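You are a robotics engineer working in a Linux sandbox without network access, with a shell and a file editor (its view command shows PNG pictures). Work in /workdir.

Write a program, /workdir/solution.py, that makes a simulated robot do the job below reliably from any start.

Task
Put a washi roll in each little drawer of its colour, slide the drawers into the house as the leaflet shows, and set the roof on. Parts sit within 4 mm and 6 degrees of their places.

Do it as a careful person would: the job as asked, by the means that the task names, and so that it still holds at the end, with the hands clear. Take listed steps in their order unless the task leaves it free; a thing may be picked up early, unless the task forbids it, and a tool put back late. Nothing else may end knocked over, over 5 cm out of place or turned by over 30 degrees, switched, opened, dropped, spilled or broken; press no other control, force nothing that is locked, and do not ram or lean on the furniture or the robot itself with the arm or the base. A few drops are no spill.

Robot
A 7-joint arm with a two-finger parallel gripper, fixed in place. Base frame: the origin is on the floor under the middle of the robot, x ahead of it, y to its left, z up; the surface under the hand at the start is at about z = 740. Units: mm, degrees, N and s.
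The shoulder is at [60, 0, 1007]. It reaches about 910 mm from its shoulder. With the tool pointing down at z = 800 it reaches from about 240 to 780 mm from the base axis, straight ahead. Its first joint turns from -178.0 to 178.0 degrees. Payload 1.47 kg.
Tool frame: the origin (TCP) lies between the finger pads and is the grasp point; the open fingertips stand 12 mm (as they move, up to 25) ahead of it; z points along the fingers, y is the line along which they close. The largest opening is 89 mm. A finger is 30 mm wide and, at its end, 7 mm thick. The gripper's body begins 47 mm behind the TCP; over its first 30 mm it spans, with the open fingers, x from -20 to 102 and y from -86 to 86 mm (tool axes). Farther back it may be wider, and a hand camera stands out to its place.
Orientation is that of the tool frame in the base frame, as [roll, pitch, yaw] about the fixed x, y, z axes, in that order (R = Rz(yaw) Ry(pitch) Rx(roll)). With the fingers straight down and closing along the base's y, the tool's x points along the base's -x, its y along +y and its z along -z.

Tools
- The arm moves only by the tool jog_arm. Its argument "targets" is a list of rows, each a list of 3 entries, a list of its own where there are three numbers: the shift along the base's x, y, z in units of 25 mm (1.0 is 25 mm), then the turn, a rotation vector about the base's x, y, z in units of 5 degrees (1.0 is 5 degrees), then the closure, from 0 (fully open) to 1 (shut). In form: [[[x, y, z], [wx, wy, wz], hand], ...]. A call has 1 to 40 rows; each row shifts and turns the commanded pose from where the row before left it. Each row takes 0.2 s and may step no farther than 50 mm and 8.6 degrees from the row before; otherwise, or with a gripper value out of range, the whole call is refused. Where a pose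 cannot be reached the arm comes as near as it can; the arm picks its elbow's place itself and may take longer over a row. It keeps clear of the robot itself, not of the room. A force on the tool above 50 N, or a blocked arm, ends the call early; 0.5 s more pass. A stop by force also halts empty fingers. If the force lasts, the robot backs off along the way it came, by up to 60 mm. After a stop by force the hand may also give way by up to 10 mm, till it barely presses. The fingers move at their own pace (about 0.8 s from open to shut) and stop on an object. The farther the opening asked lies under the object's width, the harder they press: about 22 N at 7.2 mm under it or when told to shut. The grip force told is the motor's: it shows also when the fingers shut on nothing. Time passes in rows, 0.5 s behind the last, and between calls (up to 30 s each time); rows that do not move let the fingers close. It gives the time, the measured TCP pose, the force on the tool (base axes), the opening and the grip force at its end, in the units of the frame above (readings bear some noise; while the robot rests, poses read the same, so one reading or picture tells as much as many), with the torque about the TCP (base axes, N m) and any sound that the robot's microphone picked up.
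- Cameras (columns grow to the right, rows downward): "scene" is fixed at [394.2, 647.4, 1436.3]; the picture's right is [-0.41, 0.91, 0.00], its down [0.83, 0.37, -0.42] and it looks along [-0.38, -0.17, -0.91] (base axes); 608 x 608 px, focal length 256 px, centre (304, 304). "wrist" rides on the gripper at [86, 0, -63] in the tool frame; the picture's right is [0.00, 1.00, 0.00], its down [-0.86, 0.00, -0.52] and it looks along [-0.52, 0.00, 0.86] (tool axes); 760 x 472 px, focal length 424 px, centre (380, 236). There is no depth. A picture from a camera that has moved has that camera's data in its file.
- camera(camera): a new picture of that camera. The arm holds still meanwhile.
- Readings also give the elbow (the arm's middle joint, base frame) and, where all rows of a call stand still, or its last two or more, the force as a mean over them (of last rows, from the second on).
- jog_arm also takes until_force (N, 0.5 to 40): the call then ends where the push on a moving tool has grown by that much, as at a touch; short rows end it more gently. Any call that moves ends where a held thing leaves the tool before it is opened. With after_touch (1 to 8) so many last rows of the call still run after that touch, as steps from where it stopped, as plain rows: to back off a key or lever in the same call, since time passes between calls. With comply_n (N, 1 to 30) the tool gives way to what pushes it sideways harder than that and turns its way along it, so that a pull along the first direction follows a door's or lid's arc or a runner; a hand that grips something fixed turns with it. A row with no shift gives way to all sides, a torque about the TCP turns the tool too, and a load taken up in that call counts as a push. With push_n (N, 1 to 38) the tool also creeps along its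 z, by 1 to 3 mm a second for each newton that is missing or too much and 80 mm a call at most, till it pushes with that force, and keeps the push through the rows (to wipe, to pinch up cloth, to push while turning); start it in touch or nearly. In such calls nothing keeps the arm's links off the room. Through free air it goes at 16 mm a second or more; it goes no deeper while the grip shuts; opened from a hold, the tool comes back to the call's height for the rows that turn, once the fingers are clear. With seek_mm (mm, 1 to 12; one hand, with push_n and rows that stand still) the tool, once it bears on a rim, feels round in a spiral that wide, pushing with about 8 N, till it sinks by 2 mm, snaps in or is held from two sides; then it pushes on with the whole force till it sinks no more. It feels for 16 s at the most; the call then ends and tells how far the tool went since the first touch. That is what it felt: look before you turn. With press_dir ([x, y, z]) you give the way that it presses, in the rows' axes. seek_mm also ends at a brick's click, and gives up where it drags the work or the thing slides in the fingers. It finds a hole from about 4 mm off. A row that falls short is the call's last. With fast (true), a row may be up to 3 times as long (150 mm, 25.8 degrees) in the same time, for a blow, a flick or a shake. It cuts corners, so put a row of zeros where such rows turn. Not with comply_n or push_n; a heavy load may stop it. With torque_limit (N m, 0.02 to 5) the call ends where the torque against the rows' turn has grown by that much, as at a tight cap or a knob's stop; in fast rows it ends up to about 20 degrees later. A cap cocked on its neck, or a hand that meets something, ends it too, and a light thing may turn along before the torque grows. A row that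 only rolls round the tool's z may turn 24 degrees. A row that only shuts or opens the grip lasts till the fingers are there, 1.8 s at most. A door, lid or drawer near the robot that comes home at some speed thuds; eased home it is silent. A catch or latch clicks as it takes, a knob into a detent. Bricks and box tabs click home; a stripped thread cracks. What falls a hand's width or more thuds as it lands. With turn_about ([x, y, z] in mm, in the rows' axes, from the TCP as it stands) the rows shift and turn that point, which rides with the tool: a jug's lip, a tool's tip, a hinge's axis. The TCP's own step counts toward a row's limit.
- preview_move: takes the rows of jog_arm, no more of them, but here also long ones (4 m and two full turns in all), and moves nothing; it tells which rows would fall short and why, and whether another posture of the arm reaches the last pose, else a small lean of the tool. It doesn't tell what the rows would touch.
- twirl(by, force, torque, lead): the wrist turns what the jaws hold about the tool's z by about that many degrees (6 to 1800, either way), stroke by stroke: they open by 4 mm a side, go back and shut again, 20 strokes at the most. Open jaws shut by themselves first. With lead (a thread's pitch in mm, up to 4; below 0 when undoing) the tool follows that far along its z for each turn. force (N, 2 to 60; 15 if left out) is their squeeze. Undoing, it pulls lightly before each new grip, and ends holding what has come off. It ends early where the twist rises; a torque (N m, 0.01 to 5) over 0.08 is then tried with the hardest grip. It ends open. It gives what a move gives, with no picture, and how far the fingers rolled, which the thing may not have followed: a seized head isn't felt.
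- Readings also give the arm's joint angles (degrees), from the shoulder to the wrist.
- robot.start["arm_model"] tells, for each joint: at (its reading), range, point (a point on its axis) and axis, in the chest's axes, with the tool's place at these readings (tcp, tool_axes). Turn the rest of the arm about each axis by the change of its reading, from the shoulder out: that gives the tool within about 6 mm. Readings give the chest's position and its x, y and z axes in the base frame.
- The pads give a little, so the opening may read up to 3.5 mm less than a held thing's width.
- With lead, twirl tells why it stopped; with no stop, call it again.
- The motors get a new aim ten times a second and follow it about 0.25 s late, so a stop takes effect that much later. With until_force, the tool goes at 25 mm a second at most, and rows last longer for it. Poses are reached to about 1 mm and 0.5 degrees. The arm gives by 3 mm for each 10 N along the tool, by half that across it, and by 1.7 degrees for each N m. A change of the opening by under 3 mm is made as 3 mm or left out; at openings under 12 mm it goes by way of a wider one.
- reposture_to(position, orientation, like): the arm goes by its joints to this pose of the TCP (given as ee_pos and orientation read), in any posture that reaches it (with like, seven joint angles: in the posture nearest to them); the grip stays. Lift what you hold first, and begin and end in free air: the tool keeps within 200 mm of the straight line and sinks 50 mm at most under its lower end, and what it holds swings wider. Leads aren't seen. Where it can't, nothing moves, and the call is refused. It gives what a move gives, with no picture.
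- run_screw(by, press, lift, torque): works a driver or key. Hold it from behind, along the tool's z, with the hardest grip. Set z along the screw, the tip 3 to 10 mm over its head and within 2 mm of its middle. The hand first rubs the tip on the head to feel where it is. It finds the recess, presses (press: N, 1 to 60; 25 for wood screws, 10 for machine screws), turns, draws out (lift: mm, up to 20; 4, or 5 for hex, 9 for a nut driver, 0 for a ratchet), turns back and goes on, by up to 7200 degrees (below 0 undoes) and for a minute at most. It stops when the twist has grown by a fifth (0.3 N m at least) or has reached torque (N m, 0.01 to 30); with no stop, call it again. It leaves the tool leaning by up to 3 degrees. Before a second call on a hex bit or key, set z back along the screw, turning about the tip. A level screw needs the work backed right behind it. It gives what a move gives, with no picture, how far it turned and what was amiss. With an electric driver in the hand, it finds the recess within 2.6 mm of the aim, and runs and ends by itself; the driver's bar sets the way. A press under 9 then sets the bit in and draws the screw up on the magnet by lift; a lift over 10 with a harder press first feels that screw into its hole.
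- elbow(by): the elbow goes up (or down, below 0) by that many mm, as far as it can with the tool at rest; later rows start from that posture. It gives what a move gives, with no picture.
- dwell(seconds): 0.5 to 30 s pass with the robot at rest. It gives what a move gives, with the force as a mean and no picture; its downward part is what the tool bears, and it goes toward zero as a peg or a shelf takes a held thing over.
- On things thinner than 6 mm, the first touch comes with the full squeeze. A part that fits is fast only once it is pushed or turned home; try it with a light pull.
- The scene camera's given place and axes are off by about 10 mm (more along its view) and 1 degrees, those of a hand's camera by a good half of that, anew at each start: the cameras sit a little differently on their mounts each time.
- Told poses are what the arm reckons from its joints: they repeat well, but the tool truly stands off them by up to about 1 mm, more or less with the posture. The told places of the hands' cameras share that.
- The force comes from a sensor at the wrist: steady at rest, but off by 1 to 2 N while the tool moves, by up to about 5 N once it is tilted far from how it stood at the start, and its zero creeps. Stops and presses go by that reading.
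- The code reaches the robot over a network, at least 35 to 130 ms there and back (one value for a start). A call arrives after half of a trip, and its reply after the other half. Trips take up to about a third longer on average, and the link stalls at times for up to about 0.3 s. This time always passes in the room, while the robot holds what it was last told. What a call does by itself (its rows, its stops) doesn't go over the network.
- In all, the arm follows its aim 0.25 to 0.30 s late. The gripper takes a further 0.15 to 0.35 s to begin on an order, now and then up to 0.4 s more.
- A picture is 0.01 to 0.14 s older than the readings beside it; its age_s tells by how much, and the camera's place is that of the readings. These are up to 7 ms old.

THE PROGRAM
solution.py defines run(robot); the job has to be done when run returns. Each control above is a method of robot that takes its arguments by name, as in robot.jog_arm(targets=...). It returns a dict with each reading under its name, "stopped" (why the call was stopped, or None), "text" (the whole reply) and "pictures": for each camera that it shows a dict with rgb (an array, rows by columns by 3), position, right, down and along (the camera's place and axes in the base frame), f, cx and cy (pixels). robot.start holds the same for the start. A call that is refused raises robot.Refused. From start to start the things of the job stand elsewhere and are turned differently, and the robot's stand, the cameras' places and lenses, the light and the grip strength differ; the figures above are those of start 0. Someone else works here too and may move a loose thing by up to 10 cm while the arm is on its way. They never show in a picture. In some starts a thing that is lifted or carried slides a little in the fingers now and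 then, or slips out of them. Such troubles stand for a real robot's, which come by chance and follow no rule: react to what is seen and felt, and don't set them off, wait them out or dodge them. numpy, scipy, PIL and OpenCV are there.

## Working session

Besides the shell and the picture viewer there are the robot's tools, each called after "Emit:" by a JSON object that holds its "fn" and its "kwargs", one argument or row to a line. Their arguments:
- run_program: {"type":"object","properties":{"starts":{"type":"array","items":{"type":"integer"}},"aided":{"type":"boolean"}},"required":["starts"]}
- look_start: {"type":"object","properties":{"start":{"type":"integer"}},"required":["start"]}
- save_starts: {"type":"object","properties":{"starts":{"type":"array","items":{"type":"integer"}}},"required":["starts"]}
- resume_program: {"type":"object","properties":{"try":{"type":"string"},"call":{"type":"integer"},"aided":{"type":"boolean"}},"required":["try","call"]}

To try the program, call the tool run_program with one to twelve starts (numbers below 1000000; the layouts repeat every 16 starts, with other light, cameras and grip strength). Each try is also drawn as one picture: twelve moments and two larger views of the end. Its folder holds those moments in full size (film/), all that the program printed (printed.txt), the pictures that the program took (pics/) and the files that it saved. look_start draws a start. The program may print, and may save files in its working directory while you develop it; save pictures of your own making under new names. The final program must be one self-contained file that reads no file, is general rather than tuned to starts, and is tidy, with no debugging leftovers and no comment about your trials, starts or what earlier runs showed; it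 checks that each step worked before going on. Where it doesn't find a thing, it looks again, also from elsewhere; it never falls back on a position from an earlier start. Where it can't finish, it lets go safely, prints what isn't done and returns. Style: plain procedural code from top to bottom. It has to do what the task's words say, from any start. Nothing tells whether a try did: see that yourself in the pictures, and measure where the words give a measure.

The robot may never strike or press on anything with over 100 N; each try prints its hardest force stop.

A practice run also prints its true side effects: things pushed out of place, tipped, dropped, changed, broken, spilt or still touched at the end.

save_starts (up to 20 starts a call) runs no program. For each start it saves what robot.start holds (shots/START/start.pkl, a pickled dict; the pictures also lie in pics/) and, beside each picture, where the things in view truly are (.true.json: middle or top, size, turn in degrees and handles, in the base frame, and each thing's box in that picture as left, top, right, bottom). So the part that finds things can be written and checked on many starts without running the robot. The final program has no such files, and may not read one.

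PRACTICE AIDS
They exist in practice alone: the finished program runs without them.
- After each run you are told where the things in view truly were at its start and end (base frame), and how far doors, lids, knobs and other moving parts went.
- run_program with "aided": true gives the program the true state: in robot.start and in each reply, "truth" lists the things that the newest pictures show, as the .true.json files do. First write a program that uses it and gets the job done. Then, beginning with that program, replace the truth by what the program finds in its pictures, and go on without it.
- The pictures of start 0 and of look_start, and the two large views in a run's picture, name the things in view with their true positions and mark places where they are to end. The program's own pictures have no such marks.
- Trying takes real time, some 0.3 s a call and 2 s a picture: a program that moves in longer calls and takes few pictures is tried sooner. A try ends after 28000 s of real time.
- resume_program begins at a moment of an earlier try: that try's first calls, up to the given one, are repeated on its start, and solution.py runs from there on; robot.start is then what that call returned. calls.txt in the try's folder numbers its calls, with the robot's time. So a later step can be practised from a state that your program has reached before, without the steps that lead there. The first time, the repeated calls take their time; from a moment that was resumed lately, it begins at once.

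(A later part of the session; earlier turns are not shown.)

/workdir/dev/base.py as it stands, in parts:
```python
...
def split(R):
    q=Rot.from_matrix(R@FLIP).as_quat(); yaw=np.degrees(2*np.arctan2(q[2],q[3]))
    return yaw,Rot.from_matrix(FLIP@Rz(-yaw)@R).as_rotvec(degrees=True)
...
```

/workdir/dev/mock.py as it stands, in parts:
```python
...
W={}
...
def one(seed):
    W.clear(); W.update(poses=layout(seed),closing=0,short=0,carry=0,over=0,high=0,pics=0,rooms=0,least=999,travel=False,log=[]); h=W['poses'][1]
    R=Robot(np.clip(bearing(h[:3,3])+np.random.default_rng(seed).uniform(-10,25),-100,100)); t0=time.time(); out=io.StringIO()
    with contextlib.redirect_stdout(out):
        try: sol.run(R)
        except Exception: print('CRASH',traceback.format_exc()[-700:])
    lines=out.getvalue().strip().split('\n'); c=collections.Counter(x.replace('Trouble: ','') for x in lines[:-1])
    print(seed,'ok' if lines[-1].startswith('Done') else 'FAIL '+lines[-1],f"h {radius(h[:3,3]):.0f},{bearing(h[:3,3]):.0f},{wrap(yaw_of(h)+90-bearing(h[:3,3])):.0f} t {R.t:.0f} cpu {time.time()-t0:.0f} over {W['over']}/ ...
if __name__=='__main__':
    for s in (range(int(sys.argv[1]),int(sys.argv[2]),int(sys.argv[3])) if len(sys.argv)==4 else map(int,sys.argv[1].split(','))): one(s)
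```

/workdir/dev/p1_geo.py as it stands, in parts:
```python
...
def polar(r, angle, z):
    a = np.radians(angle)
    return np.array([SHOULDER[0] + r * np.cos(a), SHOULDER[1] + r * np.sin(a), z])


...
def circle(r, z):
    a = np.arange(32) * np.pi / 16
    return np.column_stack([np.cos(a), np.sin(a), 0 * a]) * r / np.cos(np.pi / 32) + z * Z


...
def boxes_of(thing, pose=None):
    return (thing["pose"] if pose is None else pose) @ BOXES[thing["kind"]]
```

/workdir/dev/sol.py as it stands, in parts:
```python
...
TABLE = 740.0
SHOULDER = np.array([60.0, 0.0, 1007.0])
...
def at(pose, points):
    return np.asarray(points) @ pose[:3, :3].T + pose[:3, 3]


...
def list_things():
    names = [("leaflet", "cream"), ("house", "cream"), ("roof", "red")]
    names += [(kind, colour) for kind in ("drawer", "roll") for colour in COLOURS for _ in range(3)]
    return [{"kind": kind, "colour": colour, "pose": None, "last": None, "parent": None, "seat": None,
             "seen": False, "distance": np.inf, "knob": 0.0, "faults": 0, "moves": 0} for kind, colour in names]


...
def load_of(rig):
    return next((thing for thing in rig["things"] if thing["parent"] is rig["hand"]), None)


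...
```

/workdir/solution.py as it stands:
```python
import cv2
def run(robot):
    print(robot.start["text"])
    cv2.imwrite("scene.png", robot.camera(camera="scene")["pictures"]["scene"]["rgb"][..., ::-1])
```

```bash
cd /workdir/dev; (timeout 570 python mock.py 4 200 2 > m0.txt &  timeout 570 python mock.py 5 200 2 > m1.txt; wait); sort -n m0.txt m1.txt | cut -c1-330
```

```text
4 ok h 474,-29,156 t 905 cpu 44 over 53/248/650 least 178 ['room teal drawer'] {"the teal drawer can't be reached with its roll.": 2}
5 ok h 442,-33,-163 t 849 cpu 18 over 19/0/599 least 178 ['room teal drawer', 'room yellow drawer'] {"the yellow drawer can't be taken as it lies.": 2}
6 ok h 468,77,-112 t 868 cpu 14 over 17/0/549 least 178 ['room teal drawer', 'room yellow drawer', 'room yellow drawer'] {"the teal drawer can't be taken as it lies.": 2, "the yellow drawer can't be taken as it lies.": 4}
7 ok h 571,80,-131 t 772 cpu 13 over 10/0/536 least 178  
8 FAIL Not done: 0 drawers lack their rolls, 1 aren't in the house, and the roof isn't on. h 504,73,139 t 822 cpu 15 over 23/78/621 least 178 ['room pink drawer', 'room pink drawer', 'room pink drawer', 'room pink drawer'] {"the pink drawer can't be taken as it lies.": 8, 'there is no way to get at the pink drawer.': 1}
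9 ok h 567,82,-1 t 858 cpu 15 over 10/31/560 least 178 ['room teal drawer'] {"the teal drawer can't be taken as it lies.": 2}
10 ok h 532,77,-139 t 766 cpu 9 over 0/0/525 least 178  
11 ok h 384,-15,92 t 828 cpu 11 over 0/0/712 least 178  
12 ok h 471,73,65 t 937 cpu 14 over 19/0/860 least 244 ['room yellow drawer', 'room pink drawer'] {"the yellow drawer can't be taken as it lies.": 2, "the pink drawer can't be taken as it lies.": 2}
13 ok h 504,76,74 t 860 cpu 12 over 12/0/713 least 178 ['room yellow drawer'] {"the yellow drawer can't be taken as it lies.": 2}
14 ok h 493,73,-175 t 802 cpu 14 over 12/0/556 least 178 ['room teal drawer'] {"the teal drawer can't be taken as it lies.": 2}
15 ok h 613,52,-145 t 840 cpu 10 over 2/0/506 least 178 ['shift 42', 'room teal drawer', 'room pink drawer'] 
16 ok h 452,18,45 t 884 cpu 13 over 1/0/675 least 178 ['room pink drawer', 'room pink drawer', 'room pink drawer'] 
17 ok h 474,-14,118 t 905 cpu 30 over 0/20/769 least 178 ['room teal drawer'] {"the teal drawer can't be reached with its roll.": 2}
18 ok h 404,22,115 t 794 cpu 10 over 0/0/619 least 178  
19 FAIL Not done: 0 drawers lack their rolls, 5 aren't in the house, and the roof isn't on. h 355,52,-83 t 652 cpu 33 over 3/20/467 least 178 ['room yellow drawer'] {"the yellow drawer can't be reached with its roll.": 2, 'something is in the way of the pink drawer.': 8}
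20 ok h 375,45,-93 t 811 cpu 23 over 3/26/580 least 178  {"the yellow drawer can't be reached with its roll.": 1}
21 ok h 514,-34,21 t 841 cpu 12 over 10/38/706 least 178  
22 ok h 427,85,180 t 878 cpu 12 over 3/0/528 least 244 ['room yellow drawer', 'room teal drawer', 'room pink drawer', 'room pink drawer', 'room pink drawer'] {"the yellow drawer can't be taken as it lies.": 2}
23 ok h 524,-58,-108 t 833 cpu 10 over 1/0/605 least 178 ['room yellow drawer', 'room pink drawer'] 
24 ok h 562,11,-116 t 804 cpu 10 over 1/0/521 least 178 ['room teal drawer', 'room pink drawer'] 
25 ok h 347,17,-125 t 780 cpu 11 over 0/0/499 least 178 ['room teal drawer'] 
26 ok h 514,-2,159 t 786 cpu 10 over 7/0/496 least 178 ['room yellow drawer'] 
27 ok h 526,32,-124 t 810 cpu 9 over 7/0/583 least 244 ['room pink drawer'] 
28 ok h 478,-74,106 t 845 cpu 11 over 0/0/687 least 178 ['shift 15'] 
29 ok h 465,-86,-83 t 770 cpu 9 over 0/0/533 least 178  
30 FAIL Not done: 0 drawers lack their rolls, 5 aren't in the house, and the roof isn't on. h 511,-38,-19 t 574 cpu 8 over 43/0/467 least 244  {'something is in the way of the pink drawer.': 8}
31 ok h 628,97,-26 t 871 cpu 12 over 19/0/487 least 178 ['room yellow roll', 'room pink drawer', 'room teal drawer', 'room pink drawer'] {"the pink drawer can't be taken as it lies.": 2}
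32 ok h 578,-64,62 t 870 cpu 16 over 16/16/620 least 178 ['room yellow drawer', 'room pink drawer'] {"the yellow drawer can't be taken as it lies.": 2}
33 ok h 460,61,130 t 822 cpu 9 over 1/40/690 least 178  
34 ok h 544,41,150 t 766 cpu 9 over 5/0/504 least 178  
35 ok h 452,-10,-46 t 836 cpu 10 over 9/41/665 least 178  
36 FAIL Not done: 0 drawers lack their rolls, 9 aren't in the house, and the roof isn't on. h 331,6,122 t 389 cpu 8 over 11/0/360 least 999  {'something is in the way of the yellow drawer.': 8}
37 ok h 563,-39,-73 t 882 cpu 11 over 16/45/486 least 244 ['room teal drawer', 'room yellow drawer', 'room pink drawer', 'room pink drawer', 'room pink drawer'] 
38 ok h 526,53,-63 t 873 cpu 18 over 0/16/656 least 244 ['room yellow drawer', 'room yellow drawer'] {"the yellow drawer can't be taken as it lies.": 4}
39 ok h 573,-29,136 t 845 cpu 10 over 0/0/672 least 178 ['shift 15', 'room teal drawer'] 
40 ok h 556,87,52 t 824 cpu 10 over 26/61/640 least 178 ['room pink drawer'] 
41 ok h 579,18,135 t 940 cpu 26 over 0/20/740 least 178 ['room teal drawer', 'shift 15'] {"the teal drawer can't be reached with its roll.": 2}
42 ok h 405,24,119 t 821 cpu 11 over 0/13/680 least 178 ['room teal drawer'] 
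43 ok h 528,-35,-20 t 852 cpu 9 over 0/0/631 least 178 ['room teal drawer', 'room yellow drawer'] 
44 ok h 517,5,133 t 806 cpu 9 over 3/22/669 least 178  
45 ok h 474,15,-141 t 792 cpu 10 over 0/0/554 least 178 ['room yellow drawer'] 
46 ok h 436,-19,-39 t 820 cpu 10 over 0/0/638 least 178  
47 ok h 403,67,-57 t 821 cpu 13 over 29/22/451 least 244 ['room pink drawer', 'room yellow drawer'] {"the pink drawer can't be taken as it lies.": 2, "the yellow drawer can't be taken as it lies.": 2}
48 ok h 439,-47,51 t 846 cpu 9 over 0/0/686 least 178 ['room teal drawer'] 
49 ok h 554,-63,-39 t 817 cpu 10 over 0/0/493 least 178 ['room pink drawer', 'room pink drawer'] 
50 ok h 557,21,71 t 838 cpu 10 over 0/0/560 least 178 ['room yellow drawer', 'room pink drawer', 'room pink drawer'] 
51 FAIL Not done: 9 drawers lack their rolls, 9 aren't in the house, and the roof isn't on. h 417,-17,-41 t 647 cpu 8 over 0/0/21 least 999  {"the pink roll doesn't show in its drawer.": 1, "the pink roll can't be found.": 7}
52 ok h 448,-86,-178 t 783 cpu 10 over 0/0/513 least 178 ['room teal drawer'] 
53 ok h 515,75,98 t 932 cpu 16 over 6/70/815 least 178 ['room yellow drawer', 'room pink drawer', 'room pink drawer'] {"the pink drawer can't be taken as it lies.": 4}
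54 ok h 630,40,179 t 831 cpu 11 over 17/0/499 least 178 ['shift 85', 'room teal drawer', 'room yellow drawer'] 
55 ok h 421,74,-82 t 887 cpu 14 over 2/0/645 least 178 ['room yellow drawer', 'room pink drawer', 'room yellow drawer'] {"the yellow drawer can't be taken as it lies.": 2, "the pink drawer can't be taken as it lies.": 2}
56 ok h 481,72,18 t 813 cpu 10 over 7/0/635 least 178  
57 ok h 401,26,78 t 949 cpu 38 over 0/20/683 least 178 ['room yellow drawer', 'room yellow drawer', 'room pink drawer'] {"the yellow drawer can't be reached with its roll.": 2}
58 ok h 441,-37,6 t 793 cpu 10 over 0/0/580 least 178  
59 ok h 465,66,-178 t 951 cpu 22 over 27/79/746 least 178 ['shift 30', 'room pink drawer', 'room yellow drawer', 'room teal drawer', 'room pink drawer'] {"the pink drawer can't be taken as it lies.": 2, "the yellow drawer can't be taken as it lies.": 2}
60 FAIL Not done: 9 drawers lack their rolls, 9 aren't in the house, and the roof isn't on. h 404,15,-162 t 646 cpu 8 over 0/0/0 least 999  {'not all the parts can be found.': 8}
61 ok h 426,-24,-146 t 813 cpu 13 over 24/0/575 least 244 ['room pink drawer'] 
62 ok h 401,-2,-65 t 867 cpu 38 over 23/92/596 least 244 ['room pink drawer'] {"the pink drawer can't be reached with its roll.": 2}
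63 ok h 603,33,-170 t 829 cpu 10 over 0/0/614 least 178 ['shift 54', 'room yellow drawer'] 
64 ok h 425,7,124 t 834 cpu 13 over 6/0/634 least 178 ['room pink drawer'] 
65 ok h 479,-24,-137 t 812 cpu 10 over 7/0/672 least 244  
66 ok h 479,-40,-160 t 794 cpu 17 over 23/80/489 least 178 ['room pink drawer'] {"the pink drawer can't be taken as it lies.": 2}
67 ok h 570,26,89 t 791 cpu 9 over 0/0/576 least 178  
68 ok h 579,61,53 t 893 cpu 11 over 5/0/737 least 178 ['room yellow drawer', 'room teal drawer', 'room yellow drawer'] 
69 ok h 512,60,-80 t 791 cpu 11 over 12/0/461 least 178 ['room teal drawer'] 
70 ok h 409,-50,51 t 919 cpu 12 over 57/134/873 least 178 ['room teal drawer'] 
71 ok h 497,74,-58 t 767 cpu 11 over 0/0/468 least 178 ['room teal drawer'] 
72 ok h 561,52,172 t 793 cpu 9 over 3/0/536 least 178 ['shift 21'] 
73 ok h 578,6,9 t 971 cpu 11 over 0/58/687 least 178 ['room pink drawer', 'room pink drawer'] {'the drawer met something in front of the house.': 3}
74 ok h 545,104,45 t 908 cpu 13 over 77/168/750 least 178 ['room yellow drawer', 'room teal drawer', 'room yellow drawer'] 
75 ok h 413,79,-69 t 808 cpu 15 over 38/26/504 least 178 ['room teal drawer', 'room yellow drawer'] {"the yellow drawer can't be taken as it lies.": 2}
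76 ok h 550,92,-138 t 835 cpu 14 over 6/17/540 least 178 ['room teal drawer', 'room pink drawer'] {"the teal drawer can't be taken as it lies.": 2, "the pink drawer can't be taken as it lies.": 2}
77 ok h 656,94,-109 t 852 cpu 12 over 9/0/545 least 178 ['shift 30', 'room teal drawer', 'room pink drawer'] 
78 ok h 561,-12,-38 t 812 cpu 12 over 36/51/523 least 178 ['room yellow drawer', 'room yellow drawer'] 
79 ok h 521,-76,-174 t 822 cpu 11 over 1/0/625 least 178 ['room pink drawer'] 
80 ok h 431,77,-44 t 771 cpu 12 over 9/78/536 least 178  
81 ok h 519,4,-24 t 994 cpu 15 over 0/0/623 least 178 ['room yellow drawer', 'room yellow drawer', 'room yellow drawer', 'room yellow drawer', 'room yellow drawer', 'room yellow drawer', 'room pink drawer', 'room pink drawer'] 
82 ok h 332,-55,-149 t 876 cpu 12 over 0/0/622 least 244 ['room pink drawer', 'room pink drawer', 'room pink drawer'] 
83 ok h 520,17,165 t 825 cpu 12 over 2/0/569 least 178 ['room pink drawer', 'room pink drawer'] 
84 ok h 445,58,-89 t 772 cpu 12 over 10/64/457 least 178 ['room teal drawer'] 
85 ok h 456,-15,69 t 864 cpu 12 over 6/0/604 least 178 ['room pink drawer', 'room pink drawer', 'room pink drawer'] 
86 ok h 561,19,39 t 881 cpu 13 over 31/0/679 least 178 ['room yellow drawer', 'room yellow drawer', 'room yellow drawer'] 
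```

```bash
cd /workdir/dev; cat > mplot.py <<'E'
from mock import *
import mock
def plot(T,title=''):
    im=np.full((700,700,3),255,np.uint8); c=T[1]['pose'][:2,3]*0.8+0.2*SHOULDER[:2]; P=lambda p:tuple(np.int32([350+(p[0]-c[0])*0.62,350-(p[1]-c[1])*0.62]))
    col=dict(teal=(0,140,140),yellow=(220,190,0),pink=(240,120,180),red=(200,0,0),cream=(120,120,120))
    for t in T:
        for b in boxes_of(t): cv2.polylines(im,[cv2.convexHull(np.int32([P(p) for p in at(b,list(itertools.product((-1,1),repeat=3)))]))],True,col[t['colour']],1)
    cv2.line(im,P(at(T[1]['pose'],[0,-26,0])),P(at(T[1]['pose'],[0,-70,0])),(0,0,0),1)
    for r in (20,400,800): cv2.circle(im,P(SHOULDER),int(r*0.62),(200,200,200),1)
    cv2.line(im,P(SHOULDER),P(polar(300,134,0)),(0,0,0),1); cv2.putText(im,title,(5,20),0,0.6,(0,0,0),2)
    return im,P
if __name__=='__main__':
    ims=[]
    for s in map(int,sys.argv[1].split(',')):
        paths=[]; _p=sol.pass_through
        def pt(rig,poses,**k):
            l=load_of(rig)
            if l: paths.append((l,[rig['hand']['pose']@l['seat']]+[p@l['seat'] for p in poses]))
            return _p(rig,poses,**k)
        sol.pass_through=pt; one(s); sol.pass_through=_p
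        T0=[dict(t,pose=p) for t,p in zip(list_things(),W['poses'])]; im,P=plot(T0,str(s))
        for t,q in zip(W['rig']['things'],T0):
            if t['pose'] is None: cv2.circle(im,P(q['pose'][:3,3]),25,(255,0,0),2)
            elif t['parent'] is None and t['kind']=='drawer': cv2.circle(im,P(t['pose'][:3,3]),8,(0,0,255),2)
        for l,ps in paths:
            if len(sys.argv)>2 and l['kind']==sys.argv[2]:
                for a,b in zip(ps,ps[1:]): cv2.line(im,P(a[:3,3]),P(b[:3,3]),(255,0,0) if a[2,3]>TABLE+95 else (0,0,255),1,cv2.LINE_AA)
        ims.append(im)
    while len(ims)%2 and len(ims)>1: ims.append(0*ims[0])
    cv2.imwrite('t.png',np.vstack([np.hstack(ims[k:k+2]) for k in range(0,len(ims),2)])[...,::-1])
E
python mplot.py 8,60,73,81 drawer | cut -c1-300
```

```text
8 FAIL Not done: 0 drawers lack their rolls, 1 aren't in the house, and the roof isn't on. h 504,73,139 t 822 cpu 19 over 23/78/621 least 178 ['room pink drawer', 'room pink drawer', 'room pink drawer', 'room pink drawer'] {"the pink drawer can't be taken as it lies.": 8, 'there is no way to get at 
60 FAIL Not done: 9 drawers lack their rolls, 9 aren't in the house, and the roof isn't on. h 404,15,-162 t 646 cpu 8 over 0/0/0 least 999  {'not all the parts can be found.': 8}
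73 ok h 578,6,9 t 971 cpu 12 over 0/58/687 least 178 ['room pink drawer', 'room pink drawer'] {'the drawer met something in front of the house.': 3}
81 ok h 519,4,-24 t 994 cpu 16 over 0/0/623 least 178 ['room yellow drawer', 'room yellow drawer', 'room yellow drawer', 'room yellow drawer', 'room yellow drawer', 'room yellow drawer', 'room pink drawer', 'room pink drawer'] 
```

View /workdir/dev/t.png

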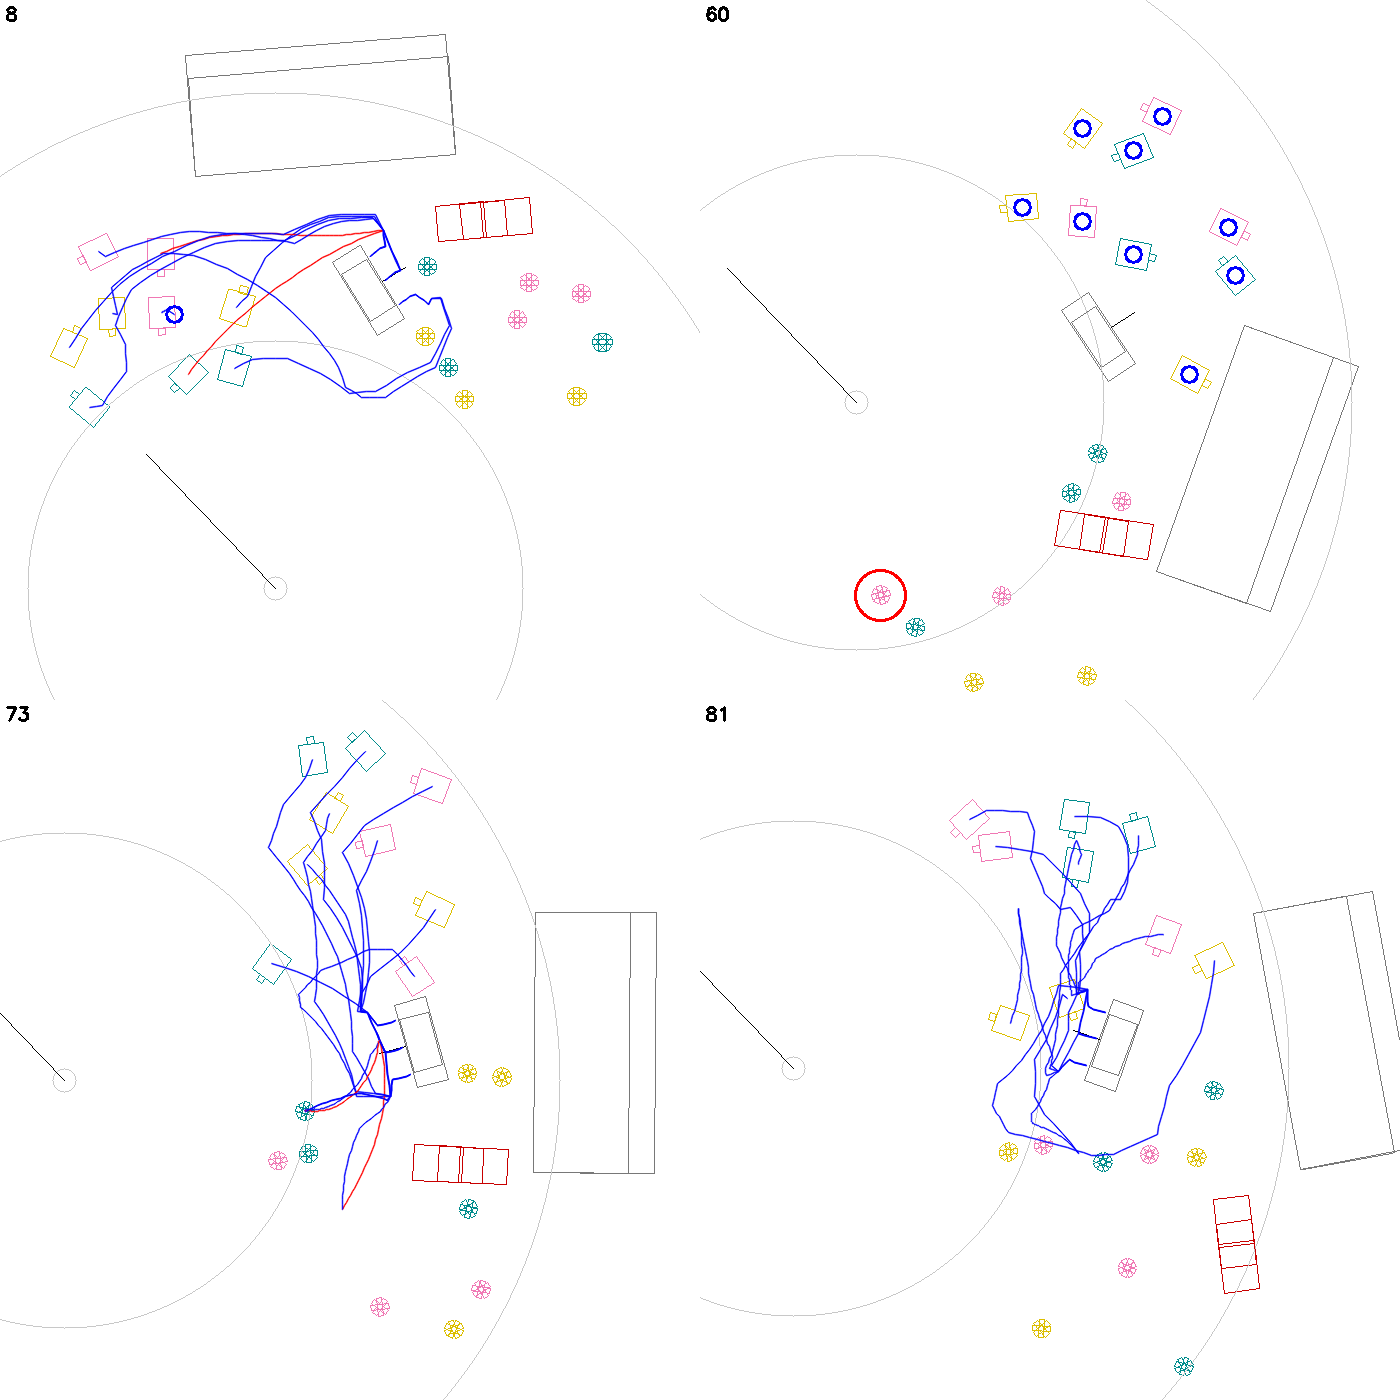

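```bash
cd /workdir/dev; ls; cat build.sh; wc -l p[0-9]_*.py; cat p1_*.py p2_*.py
```

```text
b_block.py
b_drop.py
b_rep.py
b_roof.py
b_shift.py
base.py
build.sh
c1.py
d1.py
data.py
dbg.py
e1.py
ed.py
edit1.py
f1.py
g.py
g1.py
h.py
he1.pkl
he9.pkl
j.py
lay.py
lay2.py
layouts.pkl
lint.py
m0.txt
m1.py
m1.txt
m2.py
m3.py
m4.py
m5.py
m_scene0.png
m_scene1.png
m_scene2.png
m_scene3.png
m_wrist0.png
m_wrist1.png
meas.py
mk.py
mock.py
mont.py
mounts.pkl
mplot.py
o_002_wrist.png
o_004_wrist.png
o_006_wrist.png
o_009_wrist.png
o_011_wrist.png
o_013_wrist.png
o_014_wrist.png
o_016_wrist.png
o_018_wrist.png
o_020_wrist.png
o_024_wrist.png
o_026_wrist.png
o_029_wrist.png
o_031_wrist.png
o_034_wrist.png
old
old2
old3
old4
p1_geo.py
p2_fit.py
p3_find.py
p4_move.py
p5_look.py
p6_hand.py
p7_job.py
q1.py
r1.py
s1.py
s2.py
s3.py
sol.py
t.png
t1.png
t1.py
t10.py
t11.py
t12.py
t13.py
t2.png
t2.py
t3.py
t4.py
t5.py
t6.py
t7.py
t8.py
t9.py
tile.py
v.py
vis.py
why.py
x1.pkl
x_arm.py
x_entry.py
x_grip.py
x_q.py
x_res.py
#!/bin/bash
cd /workdir/dev; cat p[0-9]_*.py > sol.py
if [ "$1" = dbg ]; then cat sol.py $2 dbg.py > ../solution.py; fi
if [ "$1" = final ]; then cp sol.py ../solution.py; fi
python lint.py
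  207 p1_geo.py
  154 p2_fit.py
  251 p3_find.py
  290 p4_move.py
  115 p5_look.py
  188 p6_hand.py
  389 p7_job.py
 1594 total
"""Put a washi roll into each drawer, slide the drawers into the house, set the roof on.

Everything is found with the wrist camera, by fitting edge models of the parts to its pictures.
Poses are 4 x 4 matrices in the base frame (mm, degrees). A part's origin is the middle of its
foot, and its front faces its own -y.
"""
import contextlib
import itertools

import cv2
import numpy as np
from numpy.linalg import inv, norm
from scipy.sparse.csgraph import dijkstra
from scipy.spatial import ConvexHull, KDTree
from scipy.spatial.transform import Rotation

TABLE = 740.0
SHOULDER = np.array([60.0, 0.0, 1007.0])
COLOURS = ("teal", "yellow", "pink")
X, Y, Z = np.eye(3)


# ---------------------------------------------------------------- poses

def shift(x, y=None, z=None):
    pose = np.eye(4)
    pose[:3, 3] = x if y is None else (x, y, z)
    return pose


def turn(vector):
    pose = np.eye(4)
    pose[:3, :3] = Rotation.from_rotvec(vector, degrees=True).as_matrix()
    return pose


def turn_of(pose):
    return Rotation.from_matrix(pose[:3, :3]).as_rotvec(degrees=True)


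def raised(pose, height):
    return shift(0, 0, height) @ pose


def at(pose, points):
    return np.asarray(points) @ pose[:3, :3].T + pose[:3, 3]


def wrap(angle):
    return (angle + 180) % 360 - 180


def yaw_of(pose):
    return np.degrees(np.arctan2(pose[1, 0], pose[0, 0]))


def lean_of(pose):
    return np.degrees(np.arccos(np.clip(pose[2, 2], -1, 1)))


def bearing(point):
    return np.degrees(np.arctan2(point[..., 1] - SHOULDER[1], point[..., 0] - SHOULDER[0]))


def radius(point):
    return norm(point[..., :2] - SHOULDER[:2], axis=-1)


def polar(r, angle, z):
    a = np.radians(angle)
    return np.array([SHOULDER[0] + r * np.cos(a), SHOULDER[1] + r * np.sin(a), z])


def pointing_down(yaw, pitch=0.0):
    """Tool turn with the camera's side towards yaw and the fingers swung that way by pitch."""
    return turn(yaw * Z) @ turn(180 * X) @ turn(pitch * Y)


# ---------------------------------------------------------------- models of the parts

BRIGHT = np.array([0.33, 0.33, 0.33])
NONE = np.zeros(3)
TINT = {"teal": np.array([-1.0, 0.5, 0.5]), "yellow": np.array([0.4, 0.6, -1.0]),
        "pink": np.array([0.6, -1.0, 0.4]), "red": np.array([1.0, -0.7, -0.3]),
        "cream": np.array([-0.4, 0.3, 0.6])}
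CELL_PITCH = (45.2, 25.2)
CELL_FLOOR = 14.0
HOUSE_FACE = -26.2
HOUSE_TOP = 89.6
SHEET = shift(0, 0, 7) @ turn(60 * X)


def edge(a, b, face, other, outline, inner, step):
    """Rows of: point, direction into its face, the normals of that face and of the one beyond,
    and the colour change expected towards the face at an outline and within the part."""
    a, b = np.array(a, float), np.array(b, float)
    count = max(1, round(norm(b - a) / step))
    inward = np.cross(face, b - a) / norm(b - a)
    margin = 0.25 if count > 1 else 0
    return [[a + (b - a) * (k + 0.5 + margin) / (count + 2 * margin), inward, face, other, outline, inner]
            for k in range(count)]


def marking(corners, face, change, step):
    """The border of a patch on a face; the corners run anticlockwise round it."""
    return [row for a, b in zip(corners, np.roll(corners, -1, 0))
            for row in edge(a, b, face, face, NONE, change, step)]


def prism(corners, height, top, side, step, rim=BRIGHT):
    """The edges of an upright convex prism."""
    rows, up = [], height * Z
    sides = np.roll(corners, -1, 0) - corners
    out = np.cross(sides, Z) / norm(sides, axis=1, keepdims=True)
    for i, (a, b) in enumerate(zip(corners, corners + sides)):
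        rows += edge(a + up, b + up, Z, out[i], top, rim, step)
        rows += edge(b + up, a + up, out[i], Z, side, NONE, step)
        rows += edge(a, b, out[i], -Z, side, NONE, step)
        rows += edge(a + up, a, out[i], out[i - 1], side, NONE, step)
        rows += edge(b, b + up, out[i], out[(i + 1) % len(out)], side, NONE, step)
    return rows


def oblong(x, y, z):
    return np.array([[-x, -y, z], [x, -y, z], [x, y, z], [-x, y, z]], float)


def circle(r, z):
    a = np.arange(32) * np.pi / 16
    return np.column_stack([np.cos(a), np.sin(a), 0 * a]) * r / np.cos(np.pi / 32) + z * Z


def drawer_edges(colour):
    tint = TINT[colour]
    return prism(oblong(21, 25, 0), 22, tint, tint, 3) + marking(oblong(19, 23, 22), Z, -BRIGHT, 3)


def core_edges(colour):
    """The white ring that a roll's core shows on top."""
    return marking(circle(10.5, 15), Z, BRIGHT - TINT[colour], 3) + marking(circle(8.8, 15), Z, -BRIGHT, 3)


def roll_edges(colour):
    return prism(circle(15, 0), 15, TINT[colour], TINT[colour], 3) + core_edges(colour)


def house_edges():
    rows = prism(oblong(68.8, 26.2, CELL_FLOOR), HOUSE_TOP - CELL_FLOOR, TINT["cream"], NONE, 4)
    for a, b in zip(oblong(68.8, 26.2, 0), np.roll(oblong(68.8, 26.2, 0), -1, 0)):
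        out = np.cross(b - a, Z) / norm(b - a)
        rows += edge(a, b, out, -Z, TINT["red"], NONE, 4)
        if out[1] > -0.5:
            rows += edge(b + CELL_FLOOR * Z, a + CELL_FLOOR * Z, out, out, NONE, TINT["red"], 4)
    for row, column in itertools.product(range(3), range(3)):
        cell = shift((column - 1) * CELL_PITCH[0], HOUSE_FACE, CELL_FLOOR + row * CELL_PITCH[1] + 11.6)
        corners = at(cell @ turn(90 * X), oblong(21.6, 11.6, 0))
        for a, b in zip(corners[1:], np.roll(corners, -1, 0)[1:]):
            rows += edge(a, b, -Y, -Y, NONE, -BRIGHT, 3)
    return rows


def roof_edges():
    rows = []
    for end in (np.eye(4), turn(180 * Z)):
        eave, far_eave, far_ridge, ridge = at(end, [[76.8, -28.6, 0], [76.8, 28.6, 0], [0, 28.6, 51.5], [0, -28.6, 51.5]])
        slope, back_slope, gable = at(end, [[0.557, 0, 0.83], [-0.557, 0, 0.83], -Y])
        for a, b, other, inner in ((eave, far_eave, -Z, NONE), (far_eave, far_ridge, -gable, TINT["red"]),
                                   (far_ridge, ridge, back_slope, NONE), (ridge, eave, gable, TINT["red"])):
            rows += edge(a, b, slope, other, TINT["red"], inner, 4)
    return rows


def leaflet_edges():
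    corners, face = at(SHEET @ shift(0, 148.5, 0), oblong(210, 148.5, 0)), SHEET[:3, 2]
    return [row for a, b in zip(corners, np.roll(corners, -1, 0))
            for row in edge(a, b, face, -face, TINT["cream"], NONE, 12)]


def box(x0, x1, y0, y1, z0, z1):
    """A box as the matrix that maps the cube from -1 to 1 onto it."""
    low, high = np.array([x0, y0, z0]), np.array([x1, y1, z1])
    return shift((low + high) / 2) @ np.diag([*((high - low) / 2), 1])


EDGES = {("house", "cream"): house_edges(), ("roof", "red"): roof_edges(), ("leaflet", "cream"): leaflet_edges(),
         **{(kind, colour): edges(colour) for colour in COLOURS
            for kind, edges in (("drawer", drawer_edges), ("roll", roll_edges), ("core", core_edges))}}
EDGES = {name: np.array(rows) for name, rows in EDGES.items()}
BOXES = {"drawer": np.array([box(-21, 21, -25, 25, 0, 22), box(-5.5, 5.5, -36, -25, 5.5, 16.5)]),
         "roll": np.array([turn(a * Z) @ box(-14.5, 14.5, -4, 4, 0, 15) for a in (0, 45, 90, 135)]),
         "house": np.array([box(-68.8, 68.8, -26.2, 26.2, 0, HOUSE_TOP), box(-44, 44, -23.5, 23.5, HOUSE_TOP, 97.7)]),
         "roof": np.array([turn(a * Z) @ shift(0, 0, 51.5) @ turn(33.85 * Y) @ box(0, 92, -28.6, 28.6, -4, -0.5)
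                           for a in (0, 180)] + [box(-36, 36, -28.6, 28.6, 0, 26)]),
         "leaflet": np.array([SHEET @ box(-210, 210, 0, 297, -6, 0), box(-210, 210, 0, 195, 0, 4)])}
NO_BOXES = BOXES["core"] = np.zeros((0, 4, 4))
WALLS = np.array([turn(a * Z) @ wall for a in (0, 180) for wall in (box(19, 21, -25, 25, 0, 22), box(-21, 21, 23, 25, 0, 22))])
MIDDLE = {"drawer": 11 * Z, "roll": 7.5 * Z, "core": 15 * Z, "house": 50 * Z, "roof": 22 * Z, "leaflet": at(SHEET, 148 * Y)}


def middle(thing):
    return at(thing["pose"], MIDDLE[thing["kind"]])


def boxes_of(thing, pose=None):
    return (thing["pose"] if pose is None else pose) @ BOXES[thing["kind"]]


# ---------------------------------------------------------------- fitting models to pictures

def camera_pose(picture):
    pose = shift(picture["position"])
    pose[:3, :3] = Rotation.from_matrix(np.column_stack([picture[axis] for axis in ("right", "down", "along")])).as_matrix()
    return pose


def make_view(picture, told, mount, fingers):
    """A picture with its camera's pose and the boxes of the fingers in front of it."""
    rgb = cv2.GaussianBlur(picture["rgb"].astype(np.float32), (0, 0), 0.7)
    return {"rgb": rgb, "log": np.log(rgb + 12), "told": told, "pose": told @ mount, "fingers": fingers,
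            "f": picture["f"], "centre": np.array([picture["cx"], picture["cy"]]) - 0.5}


def in_picture(view, uv):
    return (np.abs(uv - view["centre"]) < view["centre"] - 3).all(-1)


def pixels(view, points):
    """Where points of the base frame lie in the picture."""
    q = at(inv(view["pose"]), points)
    return np.where(q[..., 2:] > 20, view["centre"] + view["f"] * q[..., :2] / np.maximum(q[..., 2:], 20), -99.0)


def sample(image, uv):
    """The image's values at the pixels uv (any shape), zero outside it."""
    flat = np.zeros(((uv[..., 0].size // 512 + 1) * 512, 2), np.float32)
    flat[:uv[..., 0].size] = uv.reshape(-1, 2)
    values = cv2.remap(image, flat.reshape(-1, 512, 2), None, cv2.INTER_LINEAR)
    return values.reshape(len(flat), -1)[:uv[..., 0].size].reshape(uv.shape[:-1] + image.shape[2:])


def in_sight(view, points, boxes):
    """Which points show in the picture, hidden neither by the fingers nor by these boxes."""
    shown = in_picture(view, pixels(view, points))
    if not shown.any():
        return shown
    for unit in inv(np.concatenate([boxes, view["fingers"]])):
        start = at(unit, points)
        ray = at(unit, view["pose"][:3, 3]) - start + 1e-9
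        size = 1 - 0.2 * norm(unit[:3, :3], axis=1)
        enter, leave = np.sort([(-size - start) / ray, (size - start) / ray], axis=0)
        shown &= np.minimum(leave.min(1), 1) < np.maximum(enter.max(1), 0)
    return shown


def facing_edges(view, thing):
    """The thing's edge points on faces that the camera sees, and the colour change due at each."""
    rows = EDGES[thing["kind"], thing["colour"]]
    to_eye = at(inv(thing["pose"]), view["pose"][:3, 3]) - rows[:, 0]
    to_eye /= norm(to_eye, axis=1, keepdims=True)
    change = np.where(((to_eye * rows[:, 3]).sum(1) < 0)[:, None], rows[:, 4], rows[:, 5])
    keep = ((to_eye * rows[:, 2]).sum(1) > 0.05) & change.any(1)
    return rows[keep], change[keep]


def match_edges(view, thing, others, reach):
    """Pairs the thing's visible edge points with the picture's edges within reach (pixels).
    Gives the points, their normals in the picture, how far off the edge is, and which have one."""
    pose = thing["pose"]
    rows, change = facing_edges(view, thing)
    keep = in_sight(view, at(pose, rows[:, 0]), np.concatenate([boxes_of(thing), others]))
    rows, change = rows[keep], change[keep]
    points = at(pose, rows[:, 0])
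    uv = pixels(view, points)
    along = pixels(view, at(pose, rows[:, 0] + np.cross(rows[:, 1], rows[:, 2]))) - uv
    along /= norm(along, axis=1, keepdims=True) + 1e-9
    across = along[:, ::-1] * (1, -1)
    steps = np.arange(-reach - 1, reach + 1.1, 0.5)
    lines = uv[:, None] + steps[:, None] * across[:, None]
    profile = np.mean([sample(view["rgb"], lines + k * along[:, None]) for k in (-1, 0, 1)], axis=0)
    slope = norm(profile[:, 2:] - profile[:, :-2], axis=2)
    key = (np.log(profile + 12) * change[:, None]).sum(2)
    key, steps = (key[:, 2:] - key[:, :-2])[:, 1:-1], steps[2:-2]
    before, here, after = slope[:, :-2], slope[:, 1:-1], slope[:, 2:]
    peak = (here > before) & (here >= after) & (here > 1.5 + 0.02 * profile[:, 2:-2].mean(2)) & (key > 0.015)
    merit = np.where(peak, np.sqrt(np.abs(key)) * np.exp(-(steps / reach) ** 2), 0)
    best = np.arange(len(points)), merit.argmax(1)
    bend = np.minimum(before[best] - 2 * here[best] + after[best], -1e-6)
    return points, across, steps[best[1]] + 0.25 * (before[best] - after[best]) / bend, merit.any(1)


def pixel_rates(view, points, across):
    """How fast the points move along their normals in the picture as they move in the base frame."""
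    q = at(inv(view["pose"]), points)
    rates = np.column_stack([across, -(across * q[:, :2]).sum(1) / q[:, 2]]) * view["f"] / q[:, 2:]
    return rates @ view["pose"][:3, :3].T


def pose_rates(frame, points, rates):
    """The same for a shift and a turn of the points about this frame, in its axes."""
    rates = rates @ frame[:3, :3]
    return np.column_stack([rates, np.radians(np.cross(at(inv(frame), points), rates))])


def robust_step(rates, offsets, blur, strayed, spread, reach):
    """A least-squares step that discounts stray edges and is held by what is known beforehand."""
    step, stiffness = np.zeros(len(spread)), 1 / np.square(spread)
    for _ in range(4):
        weight = 1 / (1 + ((offsets - rates @ step) / (0.25 * reach)) ** 2) / (0.4 * blur) ** 2
        step = np.linalg.solve(rates.T * weight @ rates + np.diag(stiffness),
                               rates.T @ (weight * offsets) - stiffness * strayed)
    return step


def support(view, thing, others):
    """The share of the thing's visible edge points that lie on the picture's edges, and the share
    of its edge points that are visible."""
    offsets, found = match_edges(view, thing, others, 2)[2:]
    return (np.sum(found / (1 + (offsets / 0.9) ** 4)) / max(len(found), 25),
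            len(found) / max(len(facing_edges(view, thing)[0]), 1))


def fit(view, thing, others, spread, reaches=(7, 5, 3, 2, 1.5)):
    """The thing, moved till its edges lie on the picture's; spread tells how far each of its six
    coordinates may be off."""
    centre = shift(MIDDLE[thing["kind"]])
    fitted, strayed = dict(thing), np.zeros(6)
    for reach in reaches:
        points, across, offsets, found = match_edges(view, fitted, others, reach)
        rates = pose_rates(fitted["pose"] @ centre, points, pixel_rates(view, points, across))
        step = robust_step(rates[found], offsets[found], reach, strayed, spread, reach)
        fitted["pose"] = fitted["pose"] @ centre @ shift(step[:3]) @ turn(step[3:]) @ inv(centre)
        strayed += step
    fitted["support"], fitted["shown"] = support(view, fitted, others)
    return fitted


def fit_mount(views, house, mount):
    """The camera's offset from its told place that makes all views agree on one house.
    Each view may also be off a little by itself, as the arm is in each posture. Gives the offset,
    the house's pose and each view's support."""
    house, slips = dict(house), np.zeros((len(views), 3))
    spread = np.r_[30, 30, 1.5, 0.05, 0.05, 10, 10, 10, 10, 1.5, 1.5, 1.5, np.full(slips.size, 0.15)]
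    strayed = np.r_[np.zeros(6), mount[:3, 3], turn_of(mount), slips.ravel()]
    for reach in (36, 30, 24, 20, 16, 12, 9, 7, 5, 4, 3, 2, 1.5, 1.5):
        all_rates, all_offsets = [], []
        for view, own in zip(views, np.eye(len(views))):
            view = dict(view, pose=shift(own @ slips) @ view["told"] @ mount)
            points, across, offsets, found = match_edges(view, house, NO_BOXES, reach)
            rates = pixel_rates(view, points, across)
            all_rates.append(np.hstack([pose_rates(house["pose"], points, rates),
                                        -pose_rates(view["pose"], points, rates), -np.kron(own, rates)])[found])
            all_offsets.append(offsets[found])
        step = robust_step(np.vstack(all_rates), np.concatenate(all_offsets), reach, strayed, spread, reach)
        house["pose"] = house["pose"] @ shift(step[:3]) @ turn(step[3:6])
        mount = mount @ shift(step[6:9]) @ turn(step[9:12])
        slips += step[12:].reshape(-1, 3)
        strayed += step
    return mount, house["pose"], [support(dict(view, pose=shift(slip) @ view["told"] @ mount), house, NO_BOXES)[0]
                                  for view, slip in zip(views, slips)]
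```

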